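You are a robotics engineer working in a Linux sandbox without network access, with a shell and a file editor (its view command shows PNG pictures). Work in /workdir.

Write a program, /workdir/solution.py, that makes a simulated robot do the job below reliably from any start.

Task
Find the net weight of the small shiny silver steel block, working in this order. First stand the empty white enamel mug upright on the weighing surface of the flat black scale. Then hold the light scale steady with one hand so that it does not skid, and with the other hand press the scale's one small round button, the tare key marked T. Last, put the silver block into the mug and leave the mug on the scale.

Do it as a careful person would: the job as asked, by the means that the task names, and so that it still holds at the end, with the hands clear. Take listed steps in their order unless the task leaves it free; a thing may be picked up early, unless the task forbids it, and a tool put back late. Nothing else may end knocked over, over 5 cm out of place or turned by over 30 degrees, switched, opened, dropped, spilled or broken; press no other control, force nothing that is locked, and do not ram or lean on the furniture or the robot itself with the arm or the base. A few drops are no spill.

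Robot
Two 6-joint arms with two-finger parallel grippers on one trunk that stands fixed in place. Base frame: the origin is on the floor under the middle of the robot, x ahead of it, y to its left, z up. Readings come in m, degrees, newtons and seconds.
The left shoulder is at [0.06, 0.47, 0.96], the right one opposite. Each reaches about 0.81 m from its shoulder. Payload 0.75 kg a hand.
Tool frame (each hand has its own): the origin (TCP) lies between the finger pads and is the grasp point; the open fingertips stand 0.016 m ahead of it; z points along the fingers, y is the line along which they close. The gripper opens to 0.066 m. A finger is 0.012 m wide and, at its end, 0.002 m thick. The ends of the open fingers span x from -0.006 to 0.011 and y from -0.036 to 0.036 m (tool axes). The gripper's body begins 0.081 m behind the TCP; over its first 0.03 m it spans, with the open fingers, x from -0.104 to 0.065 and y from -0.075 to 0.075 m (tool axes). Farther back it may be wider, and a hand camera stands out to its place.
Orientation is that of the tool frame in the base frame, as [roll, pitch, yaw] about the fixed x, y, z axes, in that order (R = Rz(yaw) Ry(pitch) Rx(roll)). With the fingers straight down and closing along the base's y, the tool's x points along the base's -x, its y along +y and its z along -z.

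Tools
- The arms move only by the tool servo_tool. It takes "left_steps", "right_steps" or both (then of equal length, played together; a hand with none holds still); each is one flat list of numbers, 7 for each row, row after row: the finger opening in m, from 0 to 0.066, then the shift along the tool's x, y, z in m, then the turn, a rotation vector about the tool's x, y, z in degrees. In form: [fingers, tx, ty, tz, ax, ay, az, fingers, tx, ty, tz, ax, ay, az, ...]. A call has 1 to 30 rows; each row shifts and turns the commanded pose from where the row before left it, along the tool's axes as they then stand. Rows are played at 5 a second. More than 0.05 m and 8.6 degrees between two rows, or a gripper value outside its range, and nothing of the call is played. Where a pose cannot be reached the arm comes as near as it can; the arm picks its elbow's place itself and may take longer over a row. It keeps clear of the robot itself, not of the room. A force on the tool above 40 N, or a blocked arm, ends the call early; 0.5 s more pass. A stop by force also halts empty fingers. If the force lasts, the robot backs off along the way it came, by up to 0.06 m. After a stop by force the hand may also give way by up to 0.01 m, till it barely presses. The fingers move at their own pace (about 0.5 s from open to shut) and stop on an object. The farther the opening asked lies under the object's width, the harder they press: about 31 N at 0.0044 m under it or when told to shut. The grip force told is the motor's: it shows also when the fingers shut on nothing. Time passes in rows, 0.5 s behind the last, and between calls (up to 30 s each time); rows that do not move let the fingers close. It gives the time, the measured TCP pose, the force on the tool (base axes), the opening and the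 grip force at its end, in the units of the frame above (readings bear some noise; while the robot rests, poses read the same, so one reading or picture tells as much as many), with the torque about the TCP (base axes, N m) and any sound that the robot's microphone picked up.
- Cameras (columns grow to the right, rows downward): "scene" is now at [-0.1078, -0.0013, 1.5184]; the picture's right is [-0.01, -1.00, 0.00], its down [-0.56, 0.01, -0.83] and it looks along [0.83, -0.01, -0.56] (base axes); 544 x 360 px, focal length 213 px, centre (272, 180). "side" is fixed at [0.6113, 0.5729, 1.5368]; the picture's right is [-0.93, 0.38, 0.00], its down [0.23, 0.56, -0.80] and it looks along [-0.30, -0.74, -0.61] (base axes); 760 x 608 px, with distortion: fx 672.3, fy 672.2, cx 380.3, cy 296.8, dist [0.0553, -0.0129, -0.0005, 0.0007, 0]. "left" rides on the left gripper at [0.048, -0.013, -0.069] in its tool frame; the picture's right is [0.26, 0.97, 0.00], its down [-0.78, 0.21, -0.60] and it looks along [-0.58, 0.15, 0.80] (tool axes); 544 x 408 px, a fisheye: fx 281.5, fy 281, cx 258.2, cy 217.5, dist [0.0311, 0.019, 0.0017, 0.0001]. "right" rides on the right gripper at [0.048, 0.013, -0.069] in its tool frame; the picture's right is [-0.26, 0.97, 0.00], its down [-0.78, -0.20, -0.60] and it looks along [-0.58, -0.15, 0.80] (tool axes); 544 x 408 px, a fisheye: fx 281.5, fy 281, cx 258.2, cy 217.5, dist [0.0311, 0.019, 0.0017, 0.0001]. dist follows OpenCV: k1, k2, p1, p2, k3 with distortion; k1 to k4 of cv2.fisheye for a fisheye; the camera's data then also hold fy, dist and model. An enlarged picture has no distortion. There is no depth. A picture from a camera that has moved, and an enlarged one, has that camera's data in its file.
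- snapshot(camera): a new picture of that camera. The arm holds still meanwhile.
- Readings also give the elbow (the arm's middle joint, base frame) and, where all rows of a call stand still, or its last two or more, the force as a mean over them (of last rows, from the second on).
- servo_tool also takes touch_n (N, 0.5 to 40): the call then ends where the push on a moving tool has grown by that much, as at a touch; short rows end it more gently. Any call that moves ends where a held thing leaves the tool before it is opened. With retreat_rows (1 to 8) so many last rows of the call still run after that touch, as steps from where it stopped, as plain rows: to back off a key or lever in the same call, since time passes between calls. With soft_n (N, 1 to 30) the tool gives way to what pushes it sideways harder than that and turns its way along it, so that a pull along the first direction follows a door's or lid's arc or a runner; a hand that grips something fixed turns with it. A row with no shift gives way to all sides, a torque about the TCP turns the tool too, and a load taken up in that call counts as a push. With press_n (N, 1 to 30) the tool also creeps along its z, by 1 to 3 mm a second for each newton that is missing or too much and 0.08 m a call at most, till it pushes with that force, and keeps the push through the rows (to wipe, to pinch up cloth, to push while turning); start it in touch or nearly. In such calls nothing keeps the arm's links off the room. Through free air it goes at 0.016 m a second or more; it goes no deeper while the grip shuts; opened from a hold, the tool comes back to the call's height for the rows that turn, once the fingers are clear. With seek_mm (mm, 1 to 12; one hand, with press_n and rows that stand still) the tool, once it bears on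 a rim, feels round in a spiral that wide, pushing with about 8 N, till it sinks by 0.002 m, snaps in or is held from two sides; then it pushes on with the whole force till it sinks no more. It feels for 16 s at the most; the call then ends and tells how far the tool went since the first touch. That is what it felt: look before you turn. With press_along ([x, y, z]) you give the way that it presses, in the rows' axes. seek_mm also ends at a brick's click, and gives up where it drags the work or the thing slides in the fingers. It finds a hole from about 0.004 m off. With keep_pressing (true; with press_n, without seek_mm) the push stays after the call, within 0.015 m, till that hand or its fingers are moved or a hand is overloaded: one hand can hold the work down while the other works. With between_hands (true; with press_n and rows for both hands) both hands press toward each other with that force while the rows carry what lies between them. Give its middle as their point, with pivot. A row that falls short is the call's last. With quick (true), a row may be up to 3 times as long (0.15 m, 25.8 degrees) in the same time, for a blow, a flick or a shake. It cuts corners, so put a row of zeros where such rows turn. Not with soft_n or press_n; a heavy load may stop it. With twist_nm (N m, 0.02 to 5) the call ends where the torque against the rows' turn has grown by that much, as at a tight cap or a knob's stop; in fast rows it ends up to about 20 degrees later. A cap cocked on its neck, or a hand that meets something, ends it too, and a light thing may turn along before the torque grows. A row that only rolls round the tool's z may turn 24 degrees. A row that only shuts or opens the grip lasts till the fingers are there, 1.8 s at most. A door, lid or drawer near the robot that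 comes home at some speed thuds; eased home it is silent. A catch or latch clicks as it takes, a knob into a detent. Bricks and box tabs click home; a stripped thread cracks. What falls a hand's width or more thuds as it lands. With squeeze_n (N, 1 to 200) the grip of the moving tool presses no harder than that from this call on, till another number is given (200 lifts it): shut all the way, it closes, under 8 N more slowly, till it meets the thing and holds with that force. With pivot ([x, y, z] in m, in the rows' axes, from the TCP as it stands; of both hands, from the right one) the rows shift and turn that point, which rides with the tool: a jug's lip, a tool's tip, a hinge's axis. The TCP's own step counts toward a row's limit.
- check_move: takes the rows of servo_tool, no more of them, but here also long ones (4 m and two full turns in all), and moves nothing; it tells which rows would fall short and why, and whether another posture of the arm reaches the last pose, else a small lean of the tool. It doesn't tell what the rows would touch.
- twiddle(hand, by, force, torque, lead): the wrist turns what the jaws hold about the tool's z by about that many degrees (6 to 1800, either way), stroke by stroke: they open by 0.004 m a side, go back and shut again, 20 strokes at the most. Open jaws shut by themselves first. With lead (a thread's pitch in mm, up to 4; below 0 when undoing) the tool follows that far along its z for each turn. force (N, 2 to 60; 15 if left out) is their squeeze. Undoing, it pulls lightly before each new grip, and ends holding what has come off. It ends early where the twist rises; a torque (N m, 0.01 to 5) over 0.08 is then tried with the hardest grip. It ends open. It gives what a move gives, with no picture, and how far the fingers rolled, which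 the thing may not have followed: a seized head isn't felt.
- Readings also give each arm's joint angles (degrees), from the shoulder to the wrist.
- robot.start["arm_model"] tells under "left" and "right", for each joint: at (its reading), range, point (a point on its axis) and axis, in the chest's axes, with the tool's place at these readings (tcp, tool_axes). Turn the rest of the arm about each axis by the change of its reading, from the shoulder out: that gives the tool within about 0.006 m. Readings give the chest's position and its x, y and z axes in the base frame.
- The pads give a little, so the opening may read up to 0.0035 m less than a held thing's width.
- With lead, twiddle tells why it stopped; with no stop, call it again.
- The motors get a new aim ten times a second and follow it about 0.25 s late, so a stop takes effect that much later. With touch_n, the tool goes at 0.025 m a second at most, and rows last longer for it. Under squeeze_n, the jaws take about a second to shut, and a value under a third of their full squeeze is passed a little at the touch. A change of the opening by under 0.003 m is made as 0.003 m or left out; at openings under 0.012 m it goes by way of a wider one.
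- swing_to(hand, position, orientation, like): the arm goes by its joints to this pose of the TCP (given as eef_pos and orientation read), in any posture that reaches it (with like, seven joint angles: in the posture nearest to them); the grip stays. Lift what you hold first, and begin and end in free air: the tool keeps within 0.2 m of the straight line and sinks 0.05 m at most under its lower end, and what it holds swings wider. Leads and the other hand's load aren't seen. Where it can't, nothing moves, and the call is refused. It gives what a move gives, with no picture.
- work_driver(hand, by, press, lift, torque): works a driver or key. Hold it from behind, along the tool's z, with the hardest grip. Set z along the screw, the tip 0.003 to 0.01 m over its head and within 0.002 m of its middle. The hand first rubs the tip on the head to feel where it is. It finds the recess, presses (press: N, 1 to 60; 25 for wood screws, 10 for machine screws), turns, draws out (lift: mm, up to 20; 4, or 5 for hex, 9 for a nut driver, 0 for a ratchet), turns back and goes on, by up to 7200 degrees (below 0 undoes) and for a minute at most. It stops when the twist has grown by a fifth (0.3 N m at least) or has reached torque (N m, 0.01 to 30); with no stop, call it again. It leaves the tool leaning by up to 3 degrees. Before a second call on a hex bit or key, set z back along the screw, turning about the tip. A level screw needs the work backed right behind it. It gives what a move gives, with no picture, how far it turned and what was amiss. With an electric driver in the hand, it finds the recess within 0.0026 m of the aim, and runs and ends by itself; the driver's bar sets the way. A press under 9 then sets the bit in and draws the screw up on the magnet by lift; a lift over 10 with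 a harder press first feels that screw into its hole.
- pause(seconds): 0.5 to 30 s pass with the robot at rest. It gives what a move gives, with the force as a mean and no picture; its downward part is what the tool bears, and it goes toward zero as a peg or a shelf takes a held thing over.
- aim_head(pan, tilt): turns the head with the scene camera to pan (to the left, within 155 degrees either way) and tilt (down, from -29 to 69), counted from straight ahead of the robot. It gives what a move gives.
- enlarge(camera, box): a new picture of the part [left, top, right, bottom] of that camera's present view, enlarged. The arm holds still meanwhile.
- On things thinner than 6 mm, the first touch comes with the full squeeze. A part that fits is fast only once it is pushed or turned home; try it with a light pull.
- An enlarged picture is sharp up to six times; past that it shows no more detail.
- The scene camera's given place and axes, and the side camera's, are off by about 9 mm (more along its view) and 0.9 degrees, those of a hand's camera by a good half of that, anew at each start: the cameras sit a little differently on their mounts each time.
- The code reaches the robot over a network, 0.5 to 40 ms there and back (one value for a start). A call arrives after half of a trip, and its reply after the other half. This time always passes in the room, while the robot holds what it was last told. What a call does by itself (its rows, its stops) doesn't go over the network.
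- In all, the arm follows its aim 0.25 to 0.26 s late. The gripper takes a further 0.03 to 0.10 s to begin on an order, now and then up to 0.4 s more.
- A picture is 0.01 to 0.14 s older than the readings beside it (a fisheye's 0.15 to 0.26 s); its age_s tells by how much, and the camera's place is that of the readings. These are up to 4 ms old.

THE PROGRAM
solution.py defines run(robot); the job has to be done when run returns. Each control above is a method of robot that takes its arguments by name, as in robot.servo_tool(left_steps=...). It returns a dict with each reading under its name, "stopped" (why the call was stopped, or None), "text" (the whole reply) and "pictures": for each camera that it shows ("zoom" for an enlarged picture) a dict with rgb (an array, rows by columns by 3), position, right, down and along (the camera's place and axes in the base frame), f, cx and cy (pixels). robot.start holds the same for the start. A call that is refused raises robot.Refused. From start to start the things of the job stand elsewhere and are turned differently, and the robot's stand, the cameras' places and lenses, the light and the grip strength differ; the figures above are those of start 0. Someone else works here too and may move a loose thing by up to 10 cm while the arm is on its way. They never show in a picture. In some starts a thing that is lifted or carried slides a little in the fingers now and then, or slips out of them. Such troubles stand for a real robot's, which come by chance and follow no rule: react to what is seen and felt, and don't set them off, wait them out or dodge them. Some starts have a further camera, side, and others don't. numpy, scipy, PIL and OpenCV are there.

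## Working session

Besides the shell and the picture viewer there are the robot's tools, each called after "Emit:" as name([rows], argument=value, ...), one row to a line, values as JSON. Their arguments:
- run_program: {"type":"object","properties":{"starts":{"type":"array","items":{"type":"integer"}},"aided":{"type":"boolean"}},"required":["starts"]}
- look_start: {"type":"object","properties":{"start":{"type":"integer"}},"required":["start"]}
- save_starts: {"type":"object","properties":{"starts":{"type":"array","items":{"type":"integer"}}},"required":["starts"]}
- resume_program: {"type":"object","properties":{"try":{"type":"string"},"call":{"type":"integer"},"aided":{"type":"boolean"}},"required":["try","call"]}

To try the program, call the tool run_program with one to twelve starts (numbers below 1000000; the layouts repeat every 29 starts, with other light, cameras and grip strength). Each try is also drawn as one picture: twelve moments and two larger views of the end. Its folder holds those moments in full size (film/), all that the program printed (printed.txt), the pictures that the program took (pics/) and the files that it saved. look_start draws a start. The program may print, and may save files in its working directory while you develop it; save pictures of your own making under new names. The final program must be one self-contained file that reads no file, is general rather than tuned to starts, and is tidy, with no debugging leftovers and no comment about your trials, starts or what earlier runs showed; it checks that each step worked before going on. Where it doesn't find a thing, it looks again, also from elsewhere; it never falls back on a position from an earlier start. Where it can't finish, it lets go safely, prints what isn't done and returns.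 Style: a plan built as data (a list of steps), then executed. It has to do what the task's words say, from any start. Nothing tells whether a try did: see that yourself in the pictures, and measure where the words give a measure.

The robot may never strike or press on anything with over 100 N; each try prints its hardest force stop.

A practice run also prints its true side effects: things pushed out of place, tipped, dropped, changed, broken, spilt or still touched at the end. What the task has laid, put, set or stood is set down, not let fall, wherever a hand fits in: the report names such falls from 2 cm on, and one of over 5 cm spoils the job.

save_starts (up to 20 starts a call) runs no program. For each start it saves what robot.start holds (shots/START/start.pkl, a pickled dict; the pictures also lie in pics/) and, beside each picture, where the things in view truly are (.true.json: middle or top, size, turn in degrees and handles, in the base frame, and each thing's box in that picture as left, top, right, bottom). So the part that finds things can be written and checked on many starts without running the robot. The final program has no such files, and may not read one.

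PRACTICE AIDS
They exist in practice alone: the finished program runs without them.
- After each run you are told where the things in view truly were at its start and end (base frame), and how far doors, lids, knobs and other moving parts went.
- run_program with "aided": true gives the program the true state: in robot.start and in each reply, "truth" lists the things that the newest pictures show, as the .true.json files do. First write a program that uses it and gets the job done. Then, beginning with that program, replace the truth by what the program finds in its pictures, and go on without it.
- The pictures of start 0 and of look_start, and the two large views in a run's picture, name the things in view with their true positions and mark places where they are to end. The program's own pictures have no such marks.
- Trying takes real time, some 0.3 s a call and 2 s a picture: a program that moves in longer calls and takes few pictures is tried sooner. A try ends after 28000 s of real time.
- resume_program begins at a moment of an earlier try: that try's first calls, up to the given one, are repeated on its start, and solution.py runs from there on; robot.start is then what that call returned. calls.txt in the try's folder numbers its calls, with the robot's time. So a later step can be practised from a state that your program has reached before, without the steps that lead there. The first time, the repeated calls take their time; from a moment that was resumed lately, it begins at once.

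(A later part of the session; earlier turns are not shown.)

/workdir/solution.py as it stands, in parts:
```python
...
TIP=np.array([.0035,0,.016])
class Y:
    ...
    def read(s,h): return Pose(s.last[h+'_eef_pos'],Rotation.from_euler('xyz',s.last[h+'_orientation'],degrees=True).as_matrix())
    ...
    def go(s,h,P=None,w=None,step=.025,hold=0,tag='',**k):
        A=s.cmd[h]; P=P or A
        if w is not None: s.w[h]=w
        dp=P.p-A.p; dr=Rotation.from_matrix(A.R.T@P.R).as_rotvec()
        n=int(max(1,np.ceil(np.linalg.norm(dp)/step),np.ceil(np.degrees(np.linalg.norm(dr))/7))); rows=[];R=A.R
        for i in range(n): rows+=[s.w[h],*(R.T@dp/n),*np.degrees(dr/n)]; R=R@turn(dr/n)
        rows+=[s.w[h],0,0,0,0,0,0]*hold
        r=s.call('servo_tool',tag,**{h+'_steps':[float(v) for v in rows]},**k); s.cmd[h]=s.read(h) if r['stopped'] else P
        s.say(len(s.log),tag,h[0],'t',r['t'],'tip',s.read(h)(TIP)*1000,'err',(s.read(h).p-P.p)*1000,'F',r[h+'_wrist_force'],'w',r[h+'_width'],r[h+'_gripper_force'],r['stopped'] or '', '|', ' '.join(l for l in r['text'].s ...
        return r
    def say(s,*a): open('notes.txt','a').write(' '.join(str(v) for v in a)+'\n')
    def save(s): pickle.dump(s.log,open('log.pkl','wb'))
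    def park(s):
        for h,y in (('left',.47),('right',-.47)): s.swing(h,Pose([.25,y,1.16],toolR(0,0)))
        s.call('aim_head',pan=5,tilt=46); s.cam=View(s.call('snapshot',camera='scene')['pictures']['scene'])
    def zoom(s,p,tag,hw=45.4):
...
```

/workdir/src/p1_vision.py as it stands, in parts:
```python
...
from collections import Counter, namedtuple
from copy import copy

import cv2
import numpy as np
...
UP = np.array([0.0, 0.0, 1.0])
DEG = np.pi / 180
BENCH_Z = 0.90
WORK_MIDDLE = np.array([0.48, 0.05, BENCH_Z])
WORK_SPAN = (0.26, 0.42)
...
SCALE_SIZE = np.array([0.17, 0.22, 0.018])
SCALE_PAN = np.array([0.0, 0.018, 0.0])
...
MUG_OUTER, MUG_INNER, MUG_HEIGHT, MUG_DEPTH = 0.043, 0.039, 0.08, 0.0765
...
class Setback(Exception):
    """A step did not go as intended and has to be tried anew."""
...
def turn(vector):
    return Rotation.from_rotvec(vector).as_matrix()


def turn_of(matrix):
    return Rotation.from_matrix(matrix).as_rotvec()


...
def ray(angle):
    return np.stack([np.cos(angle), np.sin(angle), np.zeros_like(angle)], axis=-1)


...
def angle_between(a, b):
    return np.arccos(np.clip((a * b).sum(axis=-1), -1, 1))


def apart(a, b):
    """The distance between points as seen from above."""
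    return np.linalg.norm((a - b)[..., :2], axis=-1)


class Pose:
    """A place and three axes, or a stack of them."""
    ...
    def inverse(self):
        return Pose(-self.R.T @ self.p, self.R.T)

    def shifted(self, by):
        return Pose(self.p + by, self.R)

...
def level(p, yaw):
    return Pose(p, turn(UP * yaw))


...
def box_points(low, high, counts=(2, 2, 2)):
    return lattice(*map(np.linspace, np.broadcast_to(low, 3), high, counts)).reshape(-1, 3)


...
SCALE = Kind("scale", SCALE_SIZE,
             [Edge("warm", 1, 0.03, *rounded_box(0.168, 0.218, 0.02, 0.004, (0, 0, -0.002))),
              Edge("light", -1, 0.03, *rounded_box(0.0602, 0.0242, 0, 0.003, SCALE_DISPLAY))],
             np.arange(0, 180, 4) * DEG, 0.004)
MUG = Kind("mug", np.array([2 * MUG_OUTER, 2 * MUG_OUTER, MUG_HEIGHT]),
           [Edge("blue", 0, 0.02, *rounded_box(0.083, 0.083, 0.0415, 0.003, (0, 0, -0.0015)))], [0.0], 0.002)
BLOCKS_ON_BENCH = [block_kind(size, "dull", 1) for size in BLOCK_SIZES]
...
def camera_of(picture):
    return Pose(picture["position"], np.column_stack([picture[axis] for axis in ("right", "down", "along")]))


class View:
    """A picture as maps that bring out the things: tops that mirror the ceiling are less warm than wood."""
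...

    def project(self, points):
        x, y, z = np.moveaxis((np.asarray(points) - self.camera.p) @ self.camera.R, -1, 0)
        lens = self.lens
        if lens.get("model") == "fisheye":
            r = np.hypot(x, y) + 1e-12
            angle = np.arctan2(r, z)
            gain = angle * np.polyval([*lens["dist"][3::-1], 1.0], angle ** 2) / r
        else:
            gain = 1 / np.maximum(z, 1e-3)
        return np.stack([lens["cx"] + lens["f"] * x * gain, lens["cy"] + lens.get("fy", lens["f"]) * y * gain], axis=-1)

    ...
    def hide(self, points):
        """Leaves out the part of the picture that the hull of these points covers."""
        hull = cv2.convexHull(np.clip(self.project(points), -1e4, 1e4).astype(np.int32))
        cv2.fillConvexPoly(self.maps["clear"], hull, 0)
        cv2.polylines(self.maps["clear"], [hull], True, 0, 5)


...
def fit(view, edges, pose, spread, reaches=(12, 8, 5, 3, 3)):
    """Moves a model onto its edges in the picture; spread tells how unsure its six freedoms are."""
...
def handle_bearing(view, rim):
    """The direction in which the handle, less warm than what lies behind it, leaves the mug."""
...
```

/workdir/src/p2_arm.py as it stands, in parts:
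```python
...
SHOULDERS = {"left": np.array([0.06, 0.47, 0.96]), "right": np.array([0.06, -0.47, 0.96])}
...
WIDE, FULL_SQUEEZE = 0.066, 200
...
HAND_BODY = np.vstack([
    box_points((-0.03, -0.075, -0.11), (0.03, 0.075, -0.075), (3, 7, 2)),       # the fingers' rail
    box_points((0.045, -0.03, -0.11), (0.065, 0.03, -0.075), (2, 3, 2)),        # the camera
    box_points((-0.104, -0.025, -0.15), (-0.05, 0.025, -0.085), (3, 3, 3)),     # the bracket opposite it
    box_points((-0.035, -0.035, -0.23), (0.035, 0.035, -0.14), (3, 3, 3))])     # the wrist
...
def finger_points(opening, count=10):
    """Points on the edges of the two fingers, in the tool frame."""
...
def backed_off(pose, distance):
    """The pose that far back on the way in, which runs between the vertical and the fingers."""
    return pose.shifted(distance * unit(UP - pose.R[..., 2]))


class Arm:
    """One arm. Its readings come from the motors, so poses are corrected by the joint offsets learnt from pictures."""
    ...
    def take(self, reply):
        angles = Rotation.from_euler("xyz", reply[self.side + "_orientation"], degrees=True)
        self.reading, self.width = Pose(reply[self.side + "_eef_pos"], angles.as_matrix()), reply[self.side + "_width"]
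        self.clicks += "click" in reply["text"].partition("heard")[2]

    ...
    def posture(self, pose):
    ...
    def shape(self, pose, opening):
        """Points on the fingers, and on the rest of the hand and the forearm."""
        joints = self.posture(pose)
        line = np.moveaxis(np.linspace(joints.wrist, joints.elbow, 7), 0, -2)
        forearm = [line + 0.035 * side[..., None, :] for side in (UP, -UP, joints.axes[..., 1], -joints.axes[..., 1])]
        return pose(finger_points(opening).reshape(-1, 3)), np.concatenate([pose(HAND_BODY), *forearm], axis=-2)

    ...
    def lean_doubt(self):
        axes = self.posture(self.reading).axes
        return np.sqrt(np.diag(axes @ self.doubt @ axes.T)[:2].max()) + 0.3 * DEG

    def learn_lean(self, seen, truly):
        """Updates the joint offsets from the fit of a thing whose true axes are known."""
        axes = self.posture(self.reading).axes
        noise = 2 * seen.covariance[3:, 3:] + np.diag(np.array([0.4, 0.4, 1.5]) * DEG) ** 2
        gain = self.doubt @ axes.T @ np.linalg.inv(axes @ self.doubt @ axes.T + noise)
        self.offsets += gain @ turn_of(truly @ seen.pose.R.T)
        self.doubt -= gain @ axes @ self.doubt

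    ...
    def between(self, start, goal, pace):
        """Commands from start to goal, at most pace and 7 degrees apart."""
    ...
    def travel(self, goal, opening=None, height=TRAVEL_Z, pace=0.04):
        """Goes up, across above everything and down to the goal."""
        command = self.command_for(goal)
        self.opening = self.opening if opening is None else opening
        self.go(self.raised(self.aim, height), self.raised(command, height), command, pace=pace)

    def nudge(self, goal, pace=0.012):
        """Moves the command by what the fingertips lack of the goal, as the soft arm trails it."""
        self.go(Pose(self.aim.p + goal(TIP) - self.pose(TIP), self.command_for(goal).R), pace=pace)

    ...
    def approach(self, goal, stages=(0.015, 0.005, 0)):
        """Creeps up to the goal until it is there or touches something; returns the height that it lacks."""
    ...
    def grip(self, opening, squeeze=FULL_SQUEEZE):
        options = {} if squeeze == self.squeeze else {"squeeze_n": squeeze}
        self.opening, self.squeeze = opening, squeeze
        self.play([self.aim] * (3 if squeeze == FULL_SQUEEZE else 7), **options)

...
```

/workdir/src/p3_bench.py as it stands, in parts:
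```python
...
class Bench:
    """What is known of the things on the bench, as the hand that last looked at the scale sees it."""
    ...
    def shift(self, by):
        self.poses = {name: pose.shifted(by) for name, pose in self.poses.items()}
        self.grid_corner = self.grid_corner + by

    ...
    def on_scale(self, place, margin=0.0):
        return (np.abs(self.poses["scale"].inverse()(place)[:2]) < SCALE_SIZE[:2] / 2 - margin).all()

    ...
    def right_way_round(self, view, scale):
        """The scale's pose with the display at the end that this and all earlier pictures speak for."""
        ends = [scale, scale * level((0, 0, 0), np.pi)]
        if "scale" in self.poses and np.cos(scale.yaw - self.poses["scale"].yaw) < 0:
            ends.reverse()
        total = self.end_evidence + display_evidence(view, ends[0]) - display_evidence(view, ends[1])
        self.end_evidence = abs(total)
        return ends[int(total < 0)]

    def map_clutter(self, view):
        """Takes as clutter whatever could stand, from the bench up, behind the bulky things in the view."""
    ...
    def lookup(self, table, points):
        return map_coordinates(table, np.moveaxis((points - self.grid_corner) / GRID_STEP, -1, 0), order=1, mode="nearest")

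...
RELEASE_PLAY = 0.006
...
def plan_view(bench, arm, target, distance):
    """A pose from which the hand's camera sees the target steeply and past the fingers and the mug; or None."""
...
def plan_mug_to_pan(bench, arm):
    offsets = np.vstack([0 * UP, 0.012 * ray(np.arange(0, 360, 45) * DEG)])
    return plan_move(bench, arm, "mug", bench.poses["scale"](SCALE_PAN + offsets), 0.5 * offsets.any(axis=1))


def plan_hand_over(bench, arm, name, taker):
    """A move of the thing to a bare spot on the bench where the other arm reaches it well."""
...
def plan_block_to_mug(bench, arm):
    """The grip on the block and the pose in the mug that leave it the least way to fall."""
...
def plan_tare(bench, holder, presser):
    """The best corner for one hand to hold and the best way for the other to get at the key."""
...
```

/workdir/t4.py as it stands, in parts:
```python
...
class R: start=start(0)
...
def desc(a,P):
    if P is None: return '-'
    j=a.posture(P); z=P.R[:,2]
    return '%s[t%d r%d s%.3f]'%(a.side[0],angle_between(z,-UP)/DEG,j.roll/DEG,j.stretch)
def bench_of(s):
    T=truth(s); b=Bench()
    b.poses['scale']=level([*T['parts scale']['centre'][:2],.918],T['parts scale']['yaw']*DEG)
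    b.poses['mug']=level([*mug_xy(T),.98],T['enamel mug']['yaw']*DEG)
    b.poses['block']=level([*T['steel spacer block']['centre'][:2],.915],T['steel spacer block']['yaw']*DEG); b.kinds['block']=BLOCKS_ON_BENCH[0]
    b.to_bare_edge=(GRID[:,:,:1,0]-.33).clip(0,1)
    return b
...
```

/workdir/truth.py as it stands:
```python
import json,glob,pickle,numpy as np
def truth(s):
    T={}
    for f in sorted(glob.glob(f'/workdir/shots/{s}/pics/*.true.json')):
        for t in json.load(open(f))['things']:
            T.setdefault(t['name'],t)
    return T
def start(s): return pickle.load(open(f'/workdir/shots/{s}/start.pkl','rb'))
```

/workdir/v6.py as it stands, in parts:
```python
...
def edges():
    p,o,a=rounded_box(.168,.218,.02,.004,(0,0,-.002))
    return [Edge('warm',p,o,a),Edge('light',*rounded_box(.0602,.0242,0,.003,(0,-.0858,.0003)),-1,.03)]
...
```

```bash
cd /workdir; cat > src/p4_job.py <<'EOF'


# --------------------------------------------------------------------------------------------- job

HEAD_AIMS = ((5, 46), (-20, 50), (30, 50))
HOVER = 0.045
LIGHT_SQUEEZE = 4

Load = namedtuple("Load", "arm move origin")


class Job:
    """The steps of the job, and the looking and handling that they are made of."""

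    def __init__(self, robot):
        self.robot, self.bench = robot, Bench()
        self.arms = [Arm(robot, side) for side in SHOULDERS]
        self.head_aim = self.overview = self.load = self.weight = None
        self.key_pressed = self.block_released = False

    # Looking with the head.

    def turn_head(self, aim):
        if aim != self.head_aim:
            self.robot.aim_head(pan=aim[0], tilt=aim[1])
            self.head_aim, self.overview = aim, self.robot.snapshot(camera="scene")["pictures"]["scene"]

    def head_view(self, points, correction=Pose()):
        """An enlarged picture from the head that takes in the points."""
        pixels = View(self.overview, correction * camera_of(self.overview)).project(points)
        full = np.array(self.overview["rgb"].shape[1::-1])
        half = full / 2 * np.clip((np.ptp(pixels, axis=0) / full).max(), 1 / 6, 1)
        middle = np.clip((pixels.min(axis=0) + pixels.max(axis=0)) / 2, half, full - half)
        picture = self.robot.enlarge(camera="scene", box=[*map(float, [*middle - half, *middle + half])])["pictures"]["zoom"]
        return View(picture, correction * camera_of(picture))

    def survey(self):
        """Finds the scale, the mug, the clutter and the block afresh, with the arms out of the way."""
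        for aim in HEAD_AIMS:
            self.turn_head(aim)
            view = self.head_view(WORK_MIDDLE + box_points([-0.2, -0.36, 0], [0.27, 0.36, 0]))
            if self.find_scale(view, WORK_MIDDLE, WORK_SPAN):
                break
        else:
            self.search("scale", self.find_scale)
        bench = self.bench
        if not self.find_mug(view, WORK_MIDDLE, WORK_SPAN):
            self.search("mug", self.find_mug)
        bench.hide(view, "scale")
        bench.hide(view, "mug")
        bench.map_clutter(view)
        self.find_block(view, WORK_MIDDLE, WORK_SPAN)

    def find_scale(self, view, middle, span):
        """Also sets the view's camera right, by the scale lying level on the bench."""
        found = locate(view, SCALE, middle + UP * SCALE_SIZE[2], span, rise=0.015, tilt=0.012)
        if found:
            scale = self.bench.right_way_round(view, found.pose)
            self.bench.poses["scale"] = level([*scale.p[:2], BENCH_Z + SCALE_SIZE[2]], scale.yaw)
            view.camera = self.bench.poses["scale"] * scale.inverse() * view.camera
        return bool(found)

    def find_mug(self, view, middle, span):
        bench = self.bench
        for ground in (bench.z + SCALE_SIZE[2], bench.z):
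            found = locate(view, MUG, np.array([*middle[:2], ground + MUG_HEIGHT]), span)
            if found and (ground == bench.z or bench.on_scale(found.pose.p)):
                known = bench.poses.get("mug")
                unmoved = known is not None and ground > bench.z and apart(known.p, found.pose.p) < 0.04
                bench.poses["mug"] = level(found.pose.p, known.yaw if unmoved else handle_bearing(view, found.pose.p))
                return True
        return False

    def find_block(self, view, middle, span):
        """Seeks the block lying flat first, then on a side, then on the scale."""
        bench = self.bench
        bench.poses.pop("block", None)
        for kind in BLOCKS_ON_BENCH:
            found = locate(view, kind, np.array([*middle[:2], bench.z + kind.size[2]]), span)
            if found and bench.lookup(bench.to_clutter, found.pose.p[None])[0] > 0.015:
                bench.poses["block"], bench.kinds["block"] = level(found.pose.p, found.pose.yaw), kind
                return True
        return False

    # Looking with a hand.

    def look_from_above(self, arm, target, distance):
        pose = plan_view(self.bench, arm, target, distance)
        if pose is None:
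            raise Setback(f"the {arm.side} hand can't get a view of its work")
        arm.travel(pose, WIDE)

    def search(self, name, find):
        """Looks for a thing from above, spot by spot."""
        for x, y in ((0.42, 0.1), (0.6, 0.15), (0.45, 0.3), (0.42, -0.12), (0.58, -0.12)):
            arm, spot = self.arms[int(y < 0)], np.array([x, y, BENCH_Z])
            self.stand_back(but=arm)
            self.look_from_above(arm, spot, 0.25)
            if find(arm.view(), spot, (0.16, 0.16)):
                return
        raise Setback(f"the {name} was not found")

    def measure(self, arm, name, other=None):
        """Measures the scale, if it shows, and the named thing with the hand's camera; returns the view."""
        bench, view = self.bench, arm.view()
        if other:
            for points in (*finger_points(other.width), HAND_BODY):
                view.hide(other.pose(points))
        if self.load:
            view.hide((arm.pose * self.load.move.grip.inverse())(box_points([-0.024, -0.019, -0.019], [0.024, 0.019, 0.004])))
        seen = {"scale"} if self.measure_scale(arm, view) else set()
        for thing in sorted({name, "mug"} - {"scale"}):
            known, kind = bench.poses[thing], bench.kinds[thing]
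            turns = known.yaw + np.arange(-3, 4) * 5 * DEG if thing == "block" else kind.yaws
            found = locate(view, kind._replace(yaws=turns), known.p, (0.03, 0.03), rise=0.004, tilt=0.5 * arm.lean_doubt())
            if found:
                bench.poses[thing] = level(found.pose.p, found.pose.yaw if thing == "block" else known.yaw)
                seen.add(thing)
        if name not in seen:
            raise Setback(f"the {name} is not where it was")
        return view

    def measure_scale(self, arm, view):
        """The scale lies level, so a good sight of it also tells how the hand truly leans."""
        bench, known = self.bench, self.bench.poses["scale"]
        clear = view.copy()
        bench.hide(clear, "mug")
        doubt = arm.lean_doubt()
        found = locate(clear, SCALE._replace(yaws=known.yaw + np.arange(-2, 3) * 3 * DEG), known.p, (0.04, 0.04), 0.006, doubt)
        if not found:
            return False
        scale = bench.right_way_round(clear, found.pose)
        if found.count > 0.45 * len(SCALE.edges[0].points):
            found = fit(clear, SCALE.edges, scale, [0.02, 0.02, 0.02, 0.1, 0.1, 0.1], (5, 3, 3))
            in_camera = view.camera.inverse() * found.pose
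            arm.learn_lean(found, turn(UP * (found.pose.yaw + np.sin(2 * (known.yaw - found.pose.yaw)) / 2)))
            view.camera = arm.pose * arm.mount.pose
            scale = view.camera * in_camera
        bench.shift(scale.p - known.p)
        bench.poses["scale"] = level(scale.p, scale.yaw)
        return True

    def inspect(self, arm, name):
        pose = self.bench.poses[name]
        self.look_from_above(arm, pose.p, {"scale": 0.22, "mug": 0.17, "block": 0.17}[name])
        return self.measure(arm, name)

    def close_in(self, arm, name, relative, hover=HOVER, other=None):
        """Hovers near a pose that is given in a thing's frame, measures the thing again and returns the pose."""
        planned = self.bench.poses[name] * relative
        arm.travel(backed_off(planned, hover), None if self.load else WIDE)
        self.measure(arm, name, other)
        goal = self.bench.poses[name] * relative
        if apart(goal.p, planned.p) > 0.02:
            raise Setback(f"the {name} has been moved")
        if np.linalg.norm(backed_off(goal, hover).p - arm.pose.p) > 0.004:
            arm.nudge(backed_off(goal, hover))
        return goal

    # Handling.

    def pick(self, name, move):
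        arm = move.arm
        goal = self.close_in(arm, name, move.grip)
        arm.grip(move.opening)
        if arm.approach(goal) > 0.005:
            raise Setback(f"the fingers met something on their way to the {name}")
        arm.grip(0)
        self.load = Load(arm, move, goal)
        self.check_load(name)

    def check_load(self, name):
        arm, move, _ = self.load
        if not -0.0045 < arm.width - move.width < 0.008:
            raise Setback(f"the {name} is not in the fingers")

    def carry(self, name, goal):
        """Takes the load low over the bench to the goal and stands it there."""
        arm, move, origin = self.load
        carry_z = self.bench.z + 0.045 + self.bench.kinds[name].size[2] + move.grip.p[2]
        start, end = (pose.shifted(UP * (carry_z - pose.p[2])) for pose in (origin, goal))
        for station in (start, start, *arm.between(start, end, 0.1)):
            arm.nudge(station, pace=0.02)
            self.check_load(name)
        self.set_down(goal)
        self.bench.poses[name] = goal * move.grip.inverse()

    def set_down(self, goal):
        arm, move, _ = self.load
        arm.approach(goal.shifted(-0.002 * UP))
        self.load = None
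        arm.grip(min(move.width + 0.024, WIDE))

    def hand_over(self, name, taker):
        """Has the other arm bring a thing within the taker's reach."""
        arm = self.other(taker)
        self.inspect(arm, "scale")
        self.inspect(arm, name)
        move = feasible(plan_hand_over(self.bench, arm, name, taker), f"the {name} is out of reach")
        self.pick(name, move)
        self.carry(name, move.goal)
        arm.park()

    def other(self, arm):
        return self.arms[arm is self.arms[0]]

    def stand_back(self, but=None):
        """Lets go of everything, with what is still held put back where it came from, and parks the arms."""
        if self.load and self.load.arm.width > 0.002:
            self.load.arm.travel(backed_off(self.load.origin, 0.02), pace=0.02)
            self.set_down(self.load.origin)
        self.load = None
        for arm in self.arms:
            if arm is not but:
                if arm.squeeze != FULL_SQUEEZE:
                    arm.grip(WIDE)
                arm.park()

    # The steps.

    def mug_stands(self):
        pan = self.bench.poses["scale"](SCALE_PAN)
        return apart(self.bench.poses["mug"].p, pan) < 0.028

    def stand_mug(self):
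        bench = self.bench
        move = min((plan_mug_to_pan(bench, arm) for arm in self.arms), key=lambda m: m.cost)
        arm = move.arm
        if move.cost > 4:
            arm = min(self.arms, key=lambda a: apart(a.shoulder, bench.poses["scale"](SCALE_PAN)))
            self.hand_over("mug", arm)
        self.inspect(arm, "scale")
        self.inspect(arm, "mug")
        move = feasible(plan_mug_to_pan(bench, arm), "the mug can't be brought to the scale")
        self.pick("mug", move)
        self.key_pressed = False
        self.carry("mug", move.goal)

    def is_tared(self):
        return self.key_pressed

    def tare(self):
        bench = self.bench
        plan = min((plan_tare(bench, arm, self.other(arm)) for arm in self.arms), key=lambda p: p.cost)
        _, holder, _, presser, _ = feasible(plan, "the two hands can't both reach the scale")
        self.inspect(presser, "scale")
        presser.park()
        self.inspect(holder, "scale")
        plan = feasible(plan_tare(bench, holder, presser), "the two hands can't both reach the scale")
        if holder.approach(self.close_in(holder, "scale", plan.pinch)) > 0.005:
            raise Setback("the fingers met something on their way to the scale's corner")
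        holder.grip(0, LIGHT_SQUEEZE)
        press = self.close_in(presser, "scale", plan.press, other=holder)
        presser.grip(0)
        self.check_hold(holder)
        clicks = presser.clicks
        presser.approach(press.shifted(0.002 * UP))
        for _ in range(6):
            if presser.clicks == clicks and presser.reading.p[2] - presser.aim.p[2] < 0.008:
                presser.nudge(press.shifted(-0.002 * UP))
        self.check_hold(holder)
        self.key_pressed = presser.clicks > clicks
        presser.park()
        if not self.key_pressed:
            raise Setback("the tare key did not click")

    def check_hold(self, holder):
        holder.take(self.robot.pause(seconds=0.5))
        if not 0.015 < holder.width < WIDE - 0.003:
            raise Setback("the fingers don't hold the scale")

    def block_is_in(self):
        return self.block_released

    def put_block(self):
        bench = self.bench
        if "block" not in bench.poses:
            self.search("block", self.find_block)
        move = min((plan_block_to_mug(bench, arm) for arm in self.arms), key=lambda m: m.cost)
        arm = move.arm
        if move.cost > 12:
            arm = min(self.arms, key=lambda a: apart(a.shoulder, bench.poses["mug"].p))
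            self.hand_over("block", arm)
        self.stand_back(but=arm)
        self.inspect(arm, "scale")
        self.inspect(arm, "block")
        move = feasible(plan_block_to_mug(bench, arm), "the block can't be brought to the mug")
        in_mug = bench.poses["mug"].inverse() * move.goal
        self.pick("block", move)
        goal = self.close_in(arm, "mug", in_mug, hover=0.08)
        self.check_load("block")
        if arm.approach(goal, stages=(0.055, 0.03, 0.01, 0)) > 0.015:
            raise Setback("the block did not go into the mug")
        self.check_load("block")
        self.load = None
        arm.grip(arm.width + RELEASE_PLAY)
        self.block_released = True
        arm.go(backed_off(arm.aim, 0.03), pace=0.01)


def feasible(plan, trouble):
    if plan.cost == np.inf:
        raise Setback(trouble)
    return plan


Step = namedtuple("Step", "words do done tries")

PLAN = [
    Step("stand the mug on the scale", Job.stand_mug, Job.mug_stands, 6),
    Step("hold the scale and press its tare key", Job.tare, Job.is_tared, 4),
    Step("put the block into the mug", Job.put_block, Job.block_is_in, 6),
]


def run(robot):
    job, tried, left = Job(robot), Counter(), PLAN
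    while left and tried[left[0]] < left[0].tries:
        try:
            job.stand_back()
            job.survey()
            left = list(dropwhile(lambda step: step.done(job), PLAN))
            if left:
                tried[left[0]] += 1
                left[0].do(job)
        except (Setback, robot.Refused) as trouble:
            print(f"Trying to {left[0].words}: {trouble}")
    job.stand_back()
    if left:
        print("Not done:", "; ".join(step.words for step in left))
    else:
        print("Done.")
EOF
python3 - <<'EOF'
s=open('/workdir/src/p1_vision.py').read()
s=s.replace('from copy import copy\n','from copy import copy\nfrom itertools import dropwhile\n')
s=s.replace('''    def project(self, points):''','''    def copy(self):
        twin = copy(self)
        twin.maps = {**self.maps, "clear": self.maps["clear"].copy()}
        return twin

    def project(self, points):''')
open('/workdir/src/p1_vision.py','w').write(s)
EOF
cat > dev.py <<'EOF'


# ======================================================================================= DEV ONLY
import pickle as _pk, time as _time, traceback as _tb
np.set_printoptions(precision=1, suppress=True, linewidth=200)
_T = {}; _LOG = []; _now = [0]
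def _say(*a): open('notes.txt', 'a').write('%3d %5.1f ' % (len(_LOG), _now[0]) + ' '.join(str(v) for v in a) + '\n')
def _things(r):
    t = r.get('truth') or []
    return {o['name']: o for o in (t['things'] if isinstance(t, dict) and 'things' in t else t)}
def _true(name):
    o = _T.get({'scale': 'parts scale', 'mug': 'enamel mug', 'block': 'steel spacer block'}[name])
    if not o: return None
    p = np.array(o['centre']) + UP * o['size'][2] / 2
    if name == 'mug': p = p - .016 * ray(o['yaw'] * DEG)
    return level(p, o['yaw'] * DEG)
class _Proxy:
    def __init__(s, r): s._r = r; s.start = r.start; s.Refused = r.Refused; _T.update(_things(r.start))
    def __getattr__(s, n):
        f = getattr(s._r, n)
        def g(**k):
            try: r = f(**k)
            except s._r.Refused as e: _say('REFUSED', n, e); raise
            _T.update(_things(r)); _now[0] = r.get('t', _now[0])
            keep = dict(r)
            if n not in ('snapshot', 'enlarge'): keep.pop('pictures', None)
            _LOG.append((n, '', k, keep))
            if r.get('stopped') or 'heard' in r.get('text', ''): _say('   !!', n, r.get('stopped'), r['text'].partition('heard')[2][:60].replace('\n', ' '))
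            return r
        return g
def _wrap(cls, name, after):
    f = getattr(cls, name)
    def g(*a, **k):
        out = f(*a, **k); after(out, *a, **k); return out
    setattr(cls, name, g)
def _desc(a, P):
    j = a.posture(P); return '%s[t%d r%d s%.3f]' % (a.side[0], angle_between(P.R[:, 2], -UP) / DEG, j.roll / DEG, j.stretch)
def _errs(job):
    out = []
    for n, P in job.bench.poses.items():
        t = _true(n)
        if t is not None:
            m = 180 if n == 'block' else 360
            out += [n, (P.p - t.p) * 1e3, '%.1f' % (((P.yaw - t.yaw) / DEG + m / 2) % m - m / 2)]
        else: out += [n, P.p * 1e3]
    return out
_wrap(Arm, 'nudge', lambda o, a, goal, **k: _say('     nudge', a.side[0], 'miss', (a.pose(TIP) - goal(TIP)) * 1e3, 'sag', (a.reading.p - a.aim.p) * 1e3, 'rot', turn_of(a.pose.R @ goal.R.T) / DEG, 'F', _LOG[-1][3][a.side + '_wrist_force'], 'w', a.width))
_wrap(Arm, 'travel', lambda o, a, goal, *x, **k: _say('   travel', _desc(a, goal), goal.p * 1e3, 'sag', (a.reading.p - a.aim.p) * 1e3, 'rot', turn_of(a.pose.R @ goal.R.T) / DEG))
_wrap(Arm, 'grip', lambda o, a, *x, **k: _say('   grip', a.side[0], x, 'w', a.width, _LOG[-1][3][a.side + '_gripper_force'], 'sag', (a.reading.p - a.aim.p) * 1e3))
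_wrap(Arm, 'learn_lean', lambda o, a, seen, truly: _say('     lean', a.side[0], 'seen', turn_of(truly @ seen.pose.R.T) / DEG, 'sd', np.sqrt(np.diag(seen.covariance)[3:]) / DEG, 'offs', a.offsets / DEG))
_wrap(Job, 'survey', lambda o, j: _say('SURVEY', *_errs(j), 'end %.1f' % j.bench.end_evidence))
_wrap(Job, 'measure', lambda o, j, a, n, *x, **k: _say('  MEASURE', a.side[0], n, *_errs(j)))
_locate = locate
def locate(view, kind, *a, **k):
    f = _locate(view, kind, *a, **k); _LOG.append(('locate', kind.name, dict(camera=(view.camera.p, view.camera.R), clear=np.packbits(view.maps['clear'] > 0)), dict(points=None if not f else view.project(f.pose(np.vstack([e.points for e in kind.edges]))))))
    _say('     locate', kind.name, f and '%.2f %d/%d' % (f.share, f.count, len(kind.edges[0].points))); return f
_feasible = feasible
def feasible(plan, trouble):
    _say('  plan', type(plan).__name__, '%.1f' % plan.cost, *([_desc(plan.arm, plan.goal), 'grip t%d' % (angle_between(plan.grip.R[:, 2], -UP) / DEG)] if isinstance(plan, Move) and plan.cost < np.inf else []))
    return _feasible(plan, trouble)
_init = Setback.__init__
def _sb(s, *a): _init(s, *a); _say('SETBACK', *a)
Setback.__init__ = _sb
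_run = run
def run(robot):
    try: _run(_Proxy(robot))
    except Exception: _say(_tb.format_exc()); raise
    finally: _say('END'); _pk.dump(_LOG, open('log.pkl', 'wb'))
EOF
cat > mk <<'EOF'
#!/bin/bash
cd /workdir; cat src/p[0-9]_*.py > lib.py
if [ "$1" = final ]; then cp lib.py solution.py; else cat lib.py dev.py $2 > solution.py; fi
python3 -c "import solution" && wc -l lib.py
EOF
chmod +x mk; ./mk dev
```

```text
1161 lib.py
```

Emit:
run_program(starts=[1], aided=true)

```text
start 1: the program ran to its end; ended at 395 s after 254 calls; force stops 0; side effects: none; picture: runs/012_start1/film.png
truly, at the start (base frame, m): enamel mug middle [0.344, -0.073, 0.94], turned -110.0 degrees; parts scale pan top [0.528, 0.196, 0.918], turned -25.0 degrees; parts scale middle [0.52, 0.18, 0.909], turned -25.0 degrees; parts scale tare button middle [0.534, 0.079, 0.919], slid to -0.0 (shut 0.0, open 0.002); steel spacer block middle [0.356, 0.212, 0.907], turned -150.0 degrees; wire splice with sleeve middle [0.4, -0.55, 0.907], turned 100.0 degrees; tinned lug on a board middle [0.4, -0.37, 0.911], turned -90.0 degrees; dial gauge plunger middle [0.55, -0.29, 1.054], slid to -0.0 (shut 0.0, open 0.03); solder spool middle [0.5, -0.403, 0.914], turned -90.0 degrees; dial gauge stand middle [0.563, -0.29, 0.995], turned -90.0 degrees; tapper spindle middle [0.46, -0.81, 1.06], slid to 0.0 (shut 0.0, open 0.012); finishing rag middle [0.533, 0.364, 0.902], its own corners [[0.613, 0.328, 0.901], [0.609, 0.328, 0.903], [0.46, 0.331, 0.901], [0.457, 0.334, 0.901]], 55% lying open; powder coated bracket middle [0.34, 0.55, 0.917], turned 100.0 degrees; tapper crank middle [0.46, -0.869, 1.151], turned to 0.0 degrees (shut 0.0, open 4320.0)
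truly, at the end (base frame, m): enamel mug middle [0.544, 0.2, 0.958], turned -5.0 degrees; parts scale pan top [0.528, 0.196, 0.918], turned -25.0 degrees; parts scale middle [0.52, 0.18, 0.909], turned -25.0 degrees; parts scale tare button middle [0.534, 0.078, 0.919], slid to -0.0 (shut 0.0, open 0.002); steel spacer block middle [0.537, 0.208, 0.947], turned 55.0 degrees; powder coated bracket middle [0.34, 0.55, 0.917], turned 100.0 degrees; wire splice with sleeve middle [0.4, -0.55, 0.907], turned 100.0 degrees; tinned lug on a board middle [0.4, -0.37, 0.911], turned -90.0 degrees; gummed carburetor middle [0.42, 0.65, 0.926], turned 105.0 degrees; solder spool middle [0.5, -0.403, 0.914], turned -90.0 degrees; dial gauge plunger middle [0.55, -0.29, 1.054], slid to -0.0 (shut 0.0, open 0.03); finishing rag middle [0.532, 0.363, 0.902], its own corners [[0.613, 0.328, 0.901], [0.609, 0.329, 0.903], [0.452, 0.333, 0.902], [0.457, 0.331, 0.901]], 55% lying open; tapper spindle middle [0.46, -0.81, 1.06], slid to 0.0 (shut 0.0, open 0.012); dial gauge stand middle [0.563, -0.29, 0.995], turned -90.0 degrees
truly, parts that move: parts scale tare button slides from 0 (shut) to 2 (open) mm: -0 at the start, -0 to 2 on the way, -0 at the end; dial gauge plunger slides from 0 (shut) to 30 (open) mm: -0 at the start, -0 to -0 on the way, -0 at the end; tapper spindle slides from 0 (shut) to 12 (open) mm: 0 at the start, 0 to 0 on the way, 0 at the end; tapper crank turns from 0 (shut) to 4320 (open) degrees: 0 at the start, 0 to 0 on the way, 0 at the end; paint shaker switch turns from 0 (shut) to 50 (open) degrees: -0 at the start, -0 to -0 on the way, -0 at the end; paint shaker cradle turns from -40 (shut) to 40 (open) degrees: -40 at the start, -40 to -40 on the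 way, -40 at the end; ultrasonic cleaner switch turns from 0 (shut) to 50 (open) degrees: -0 at the start, -0 to -0 on the way, -0 at the end; tape drawer slides from 0 (shut) to 328 (open) mm: 0 at the start, 0 to 0 on the way, 0 at the end
Trying to hold the scale and press its tare key: the scale is not where it was
Trying to put the block into the mug: the mug is not where it was
Done.
```

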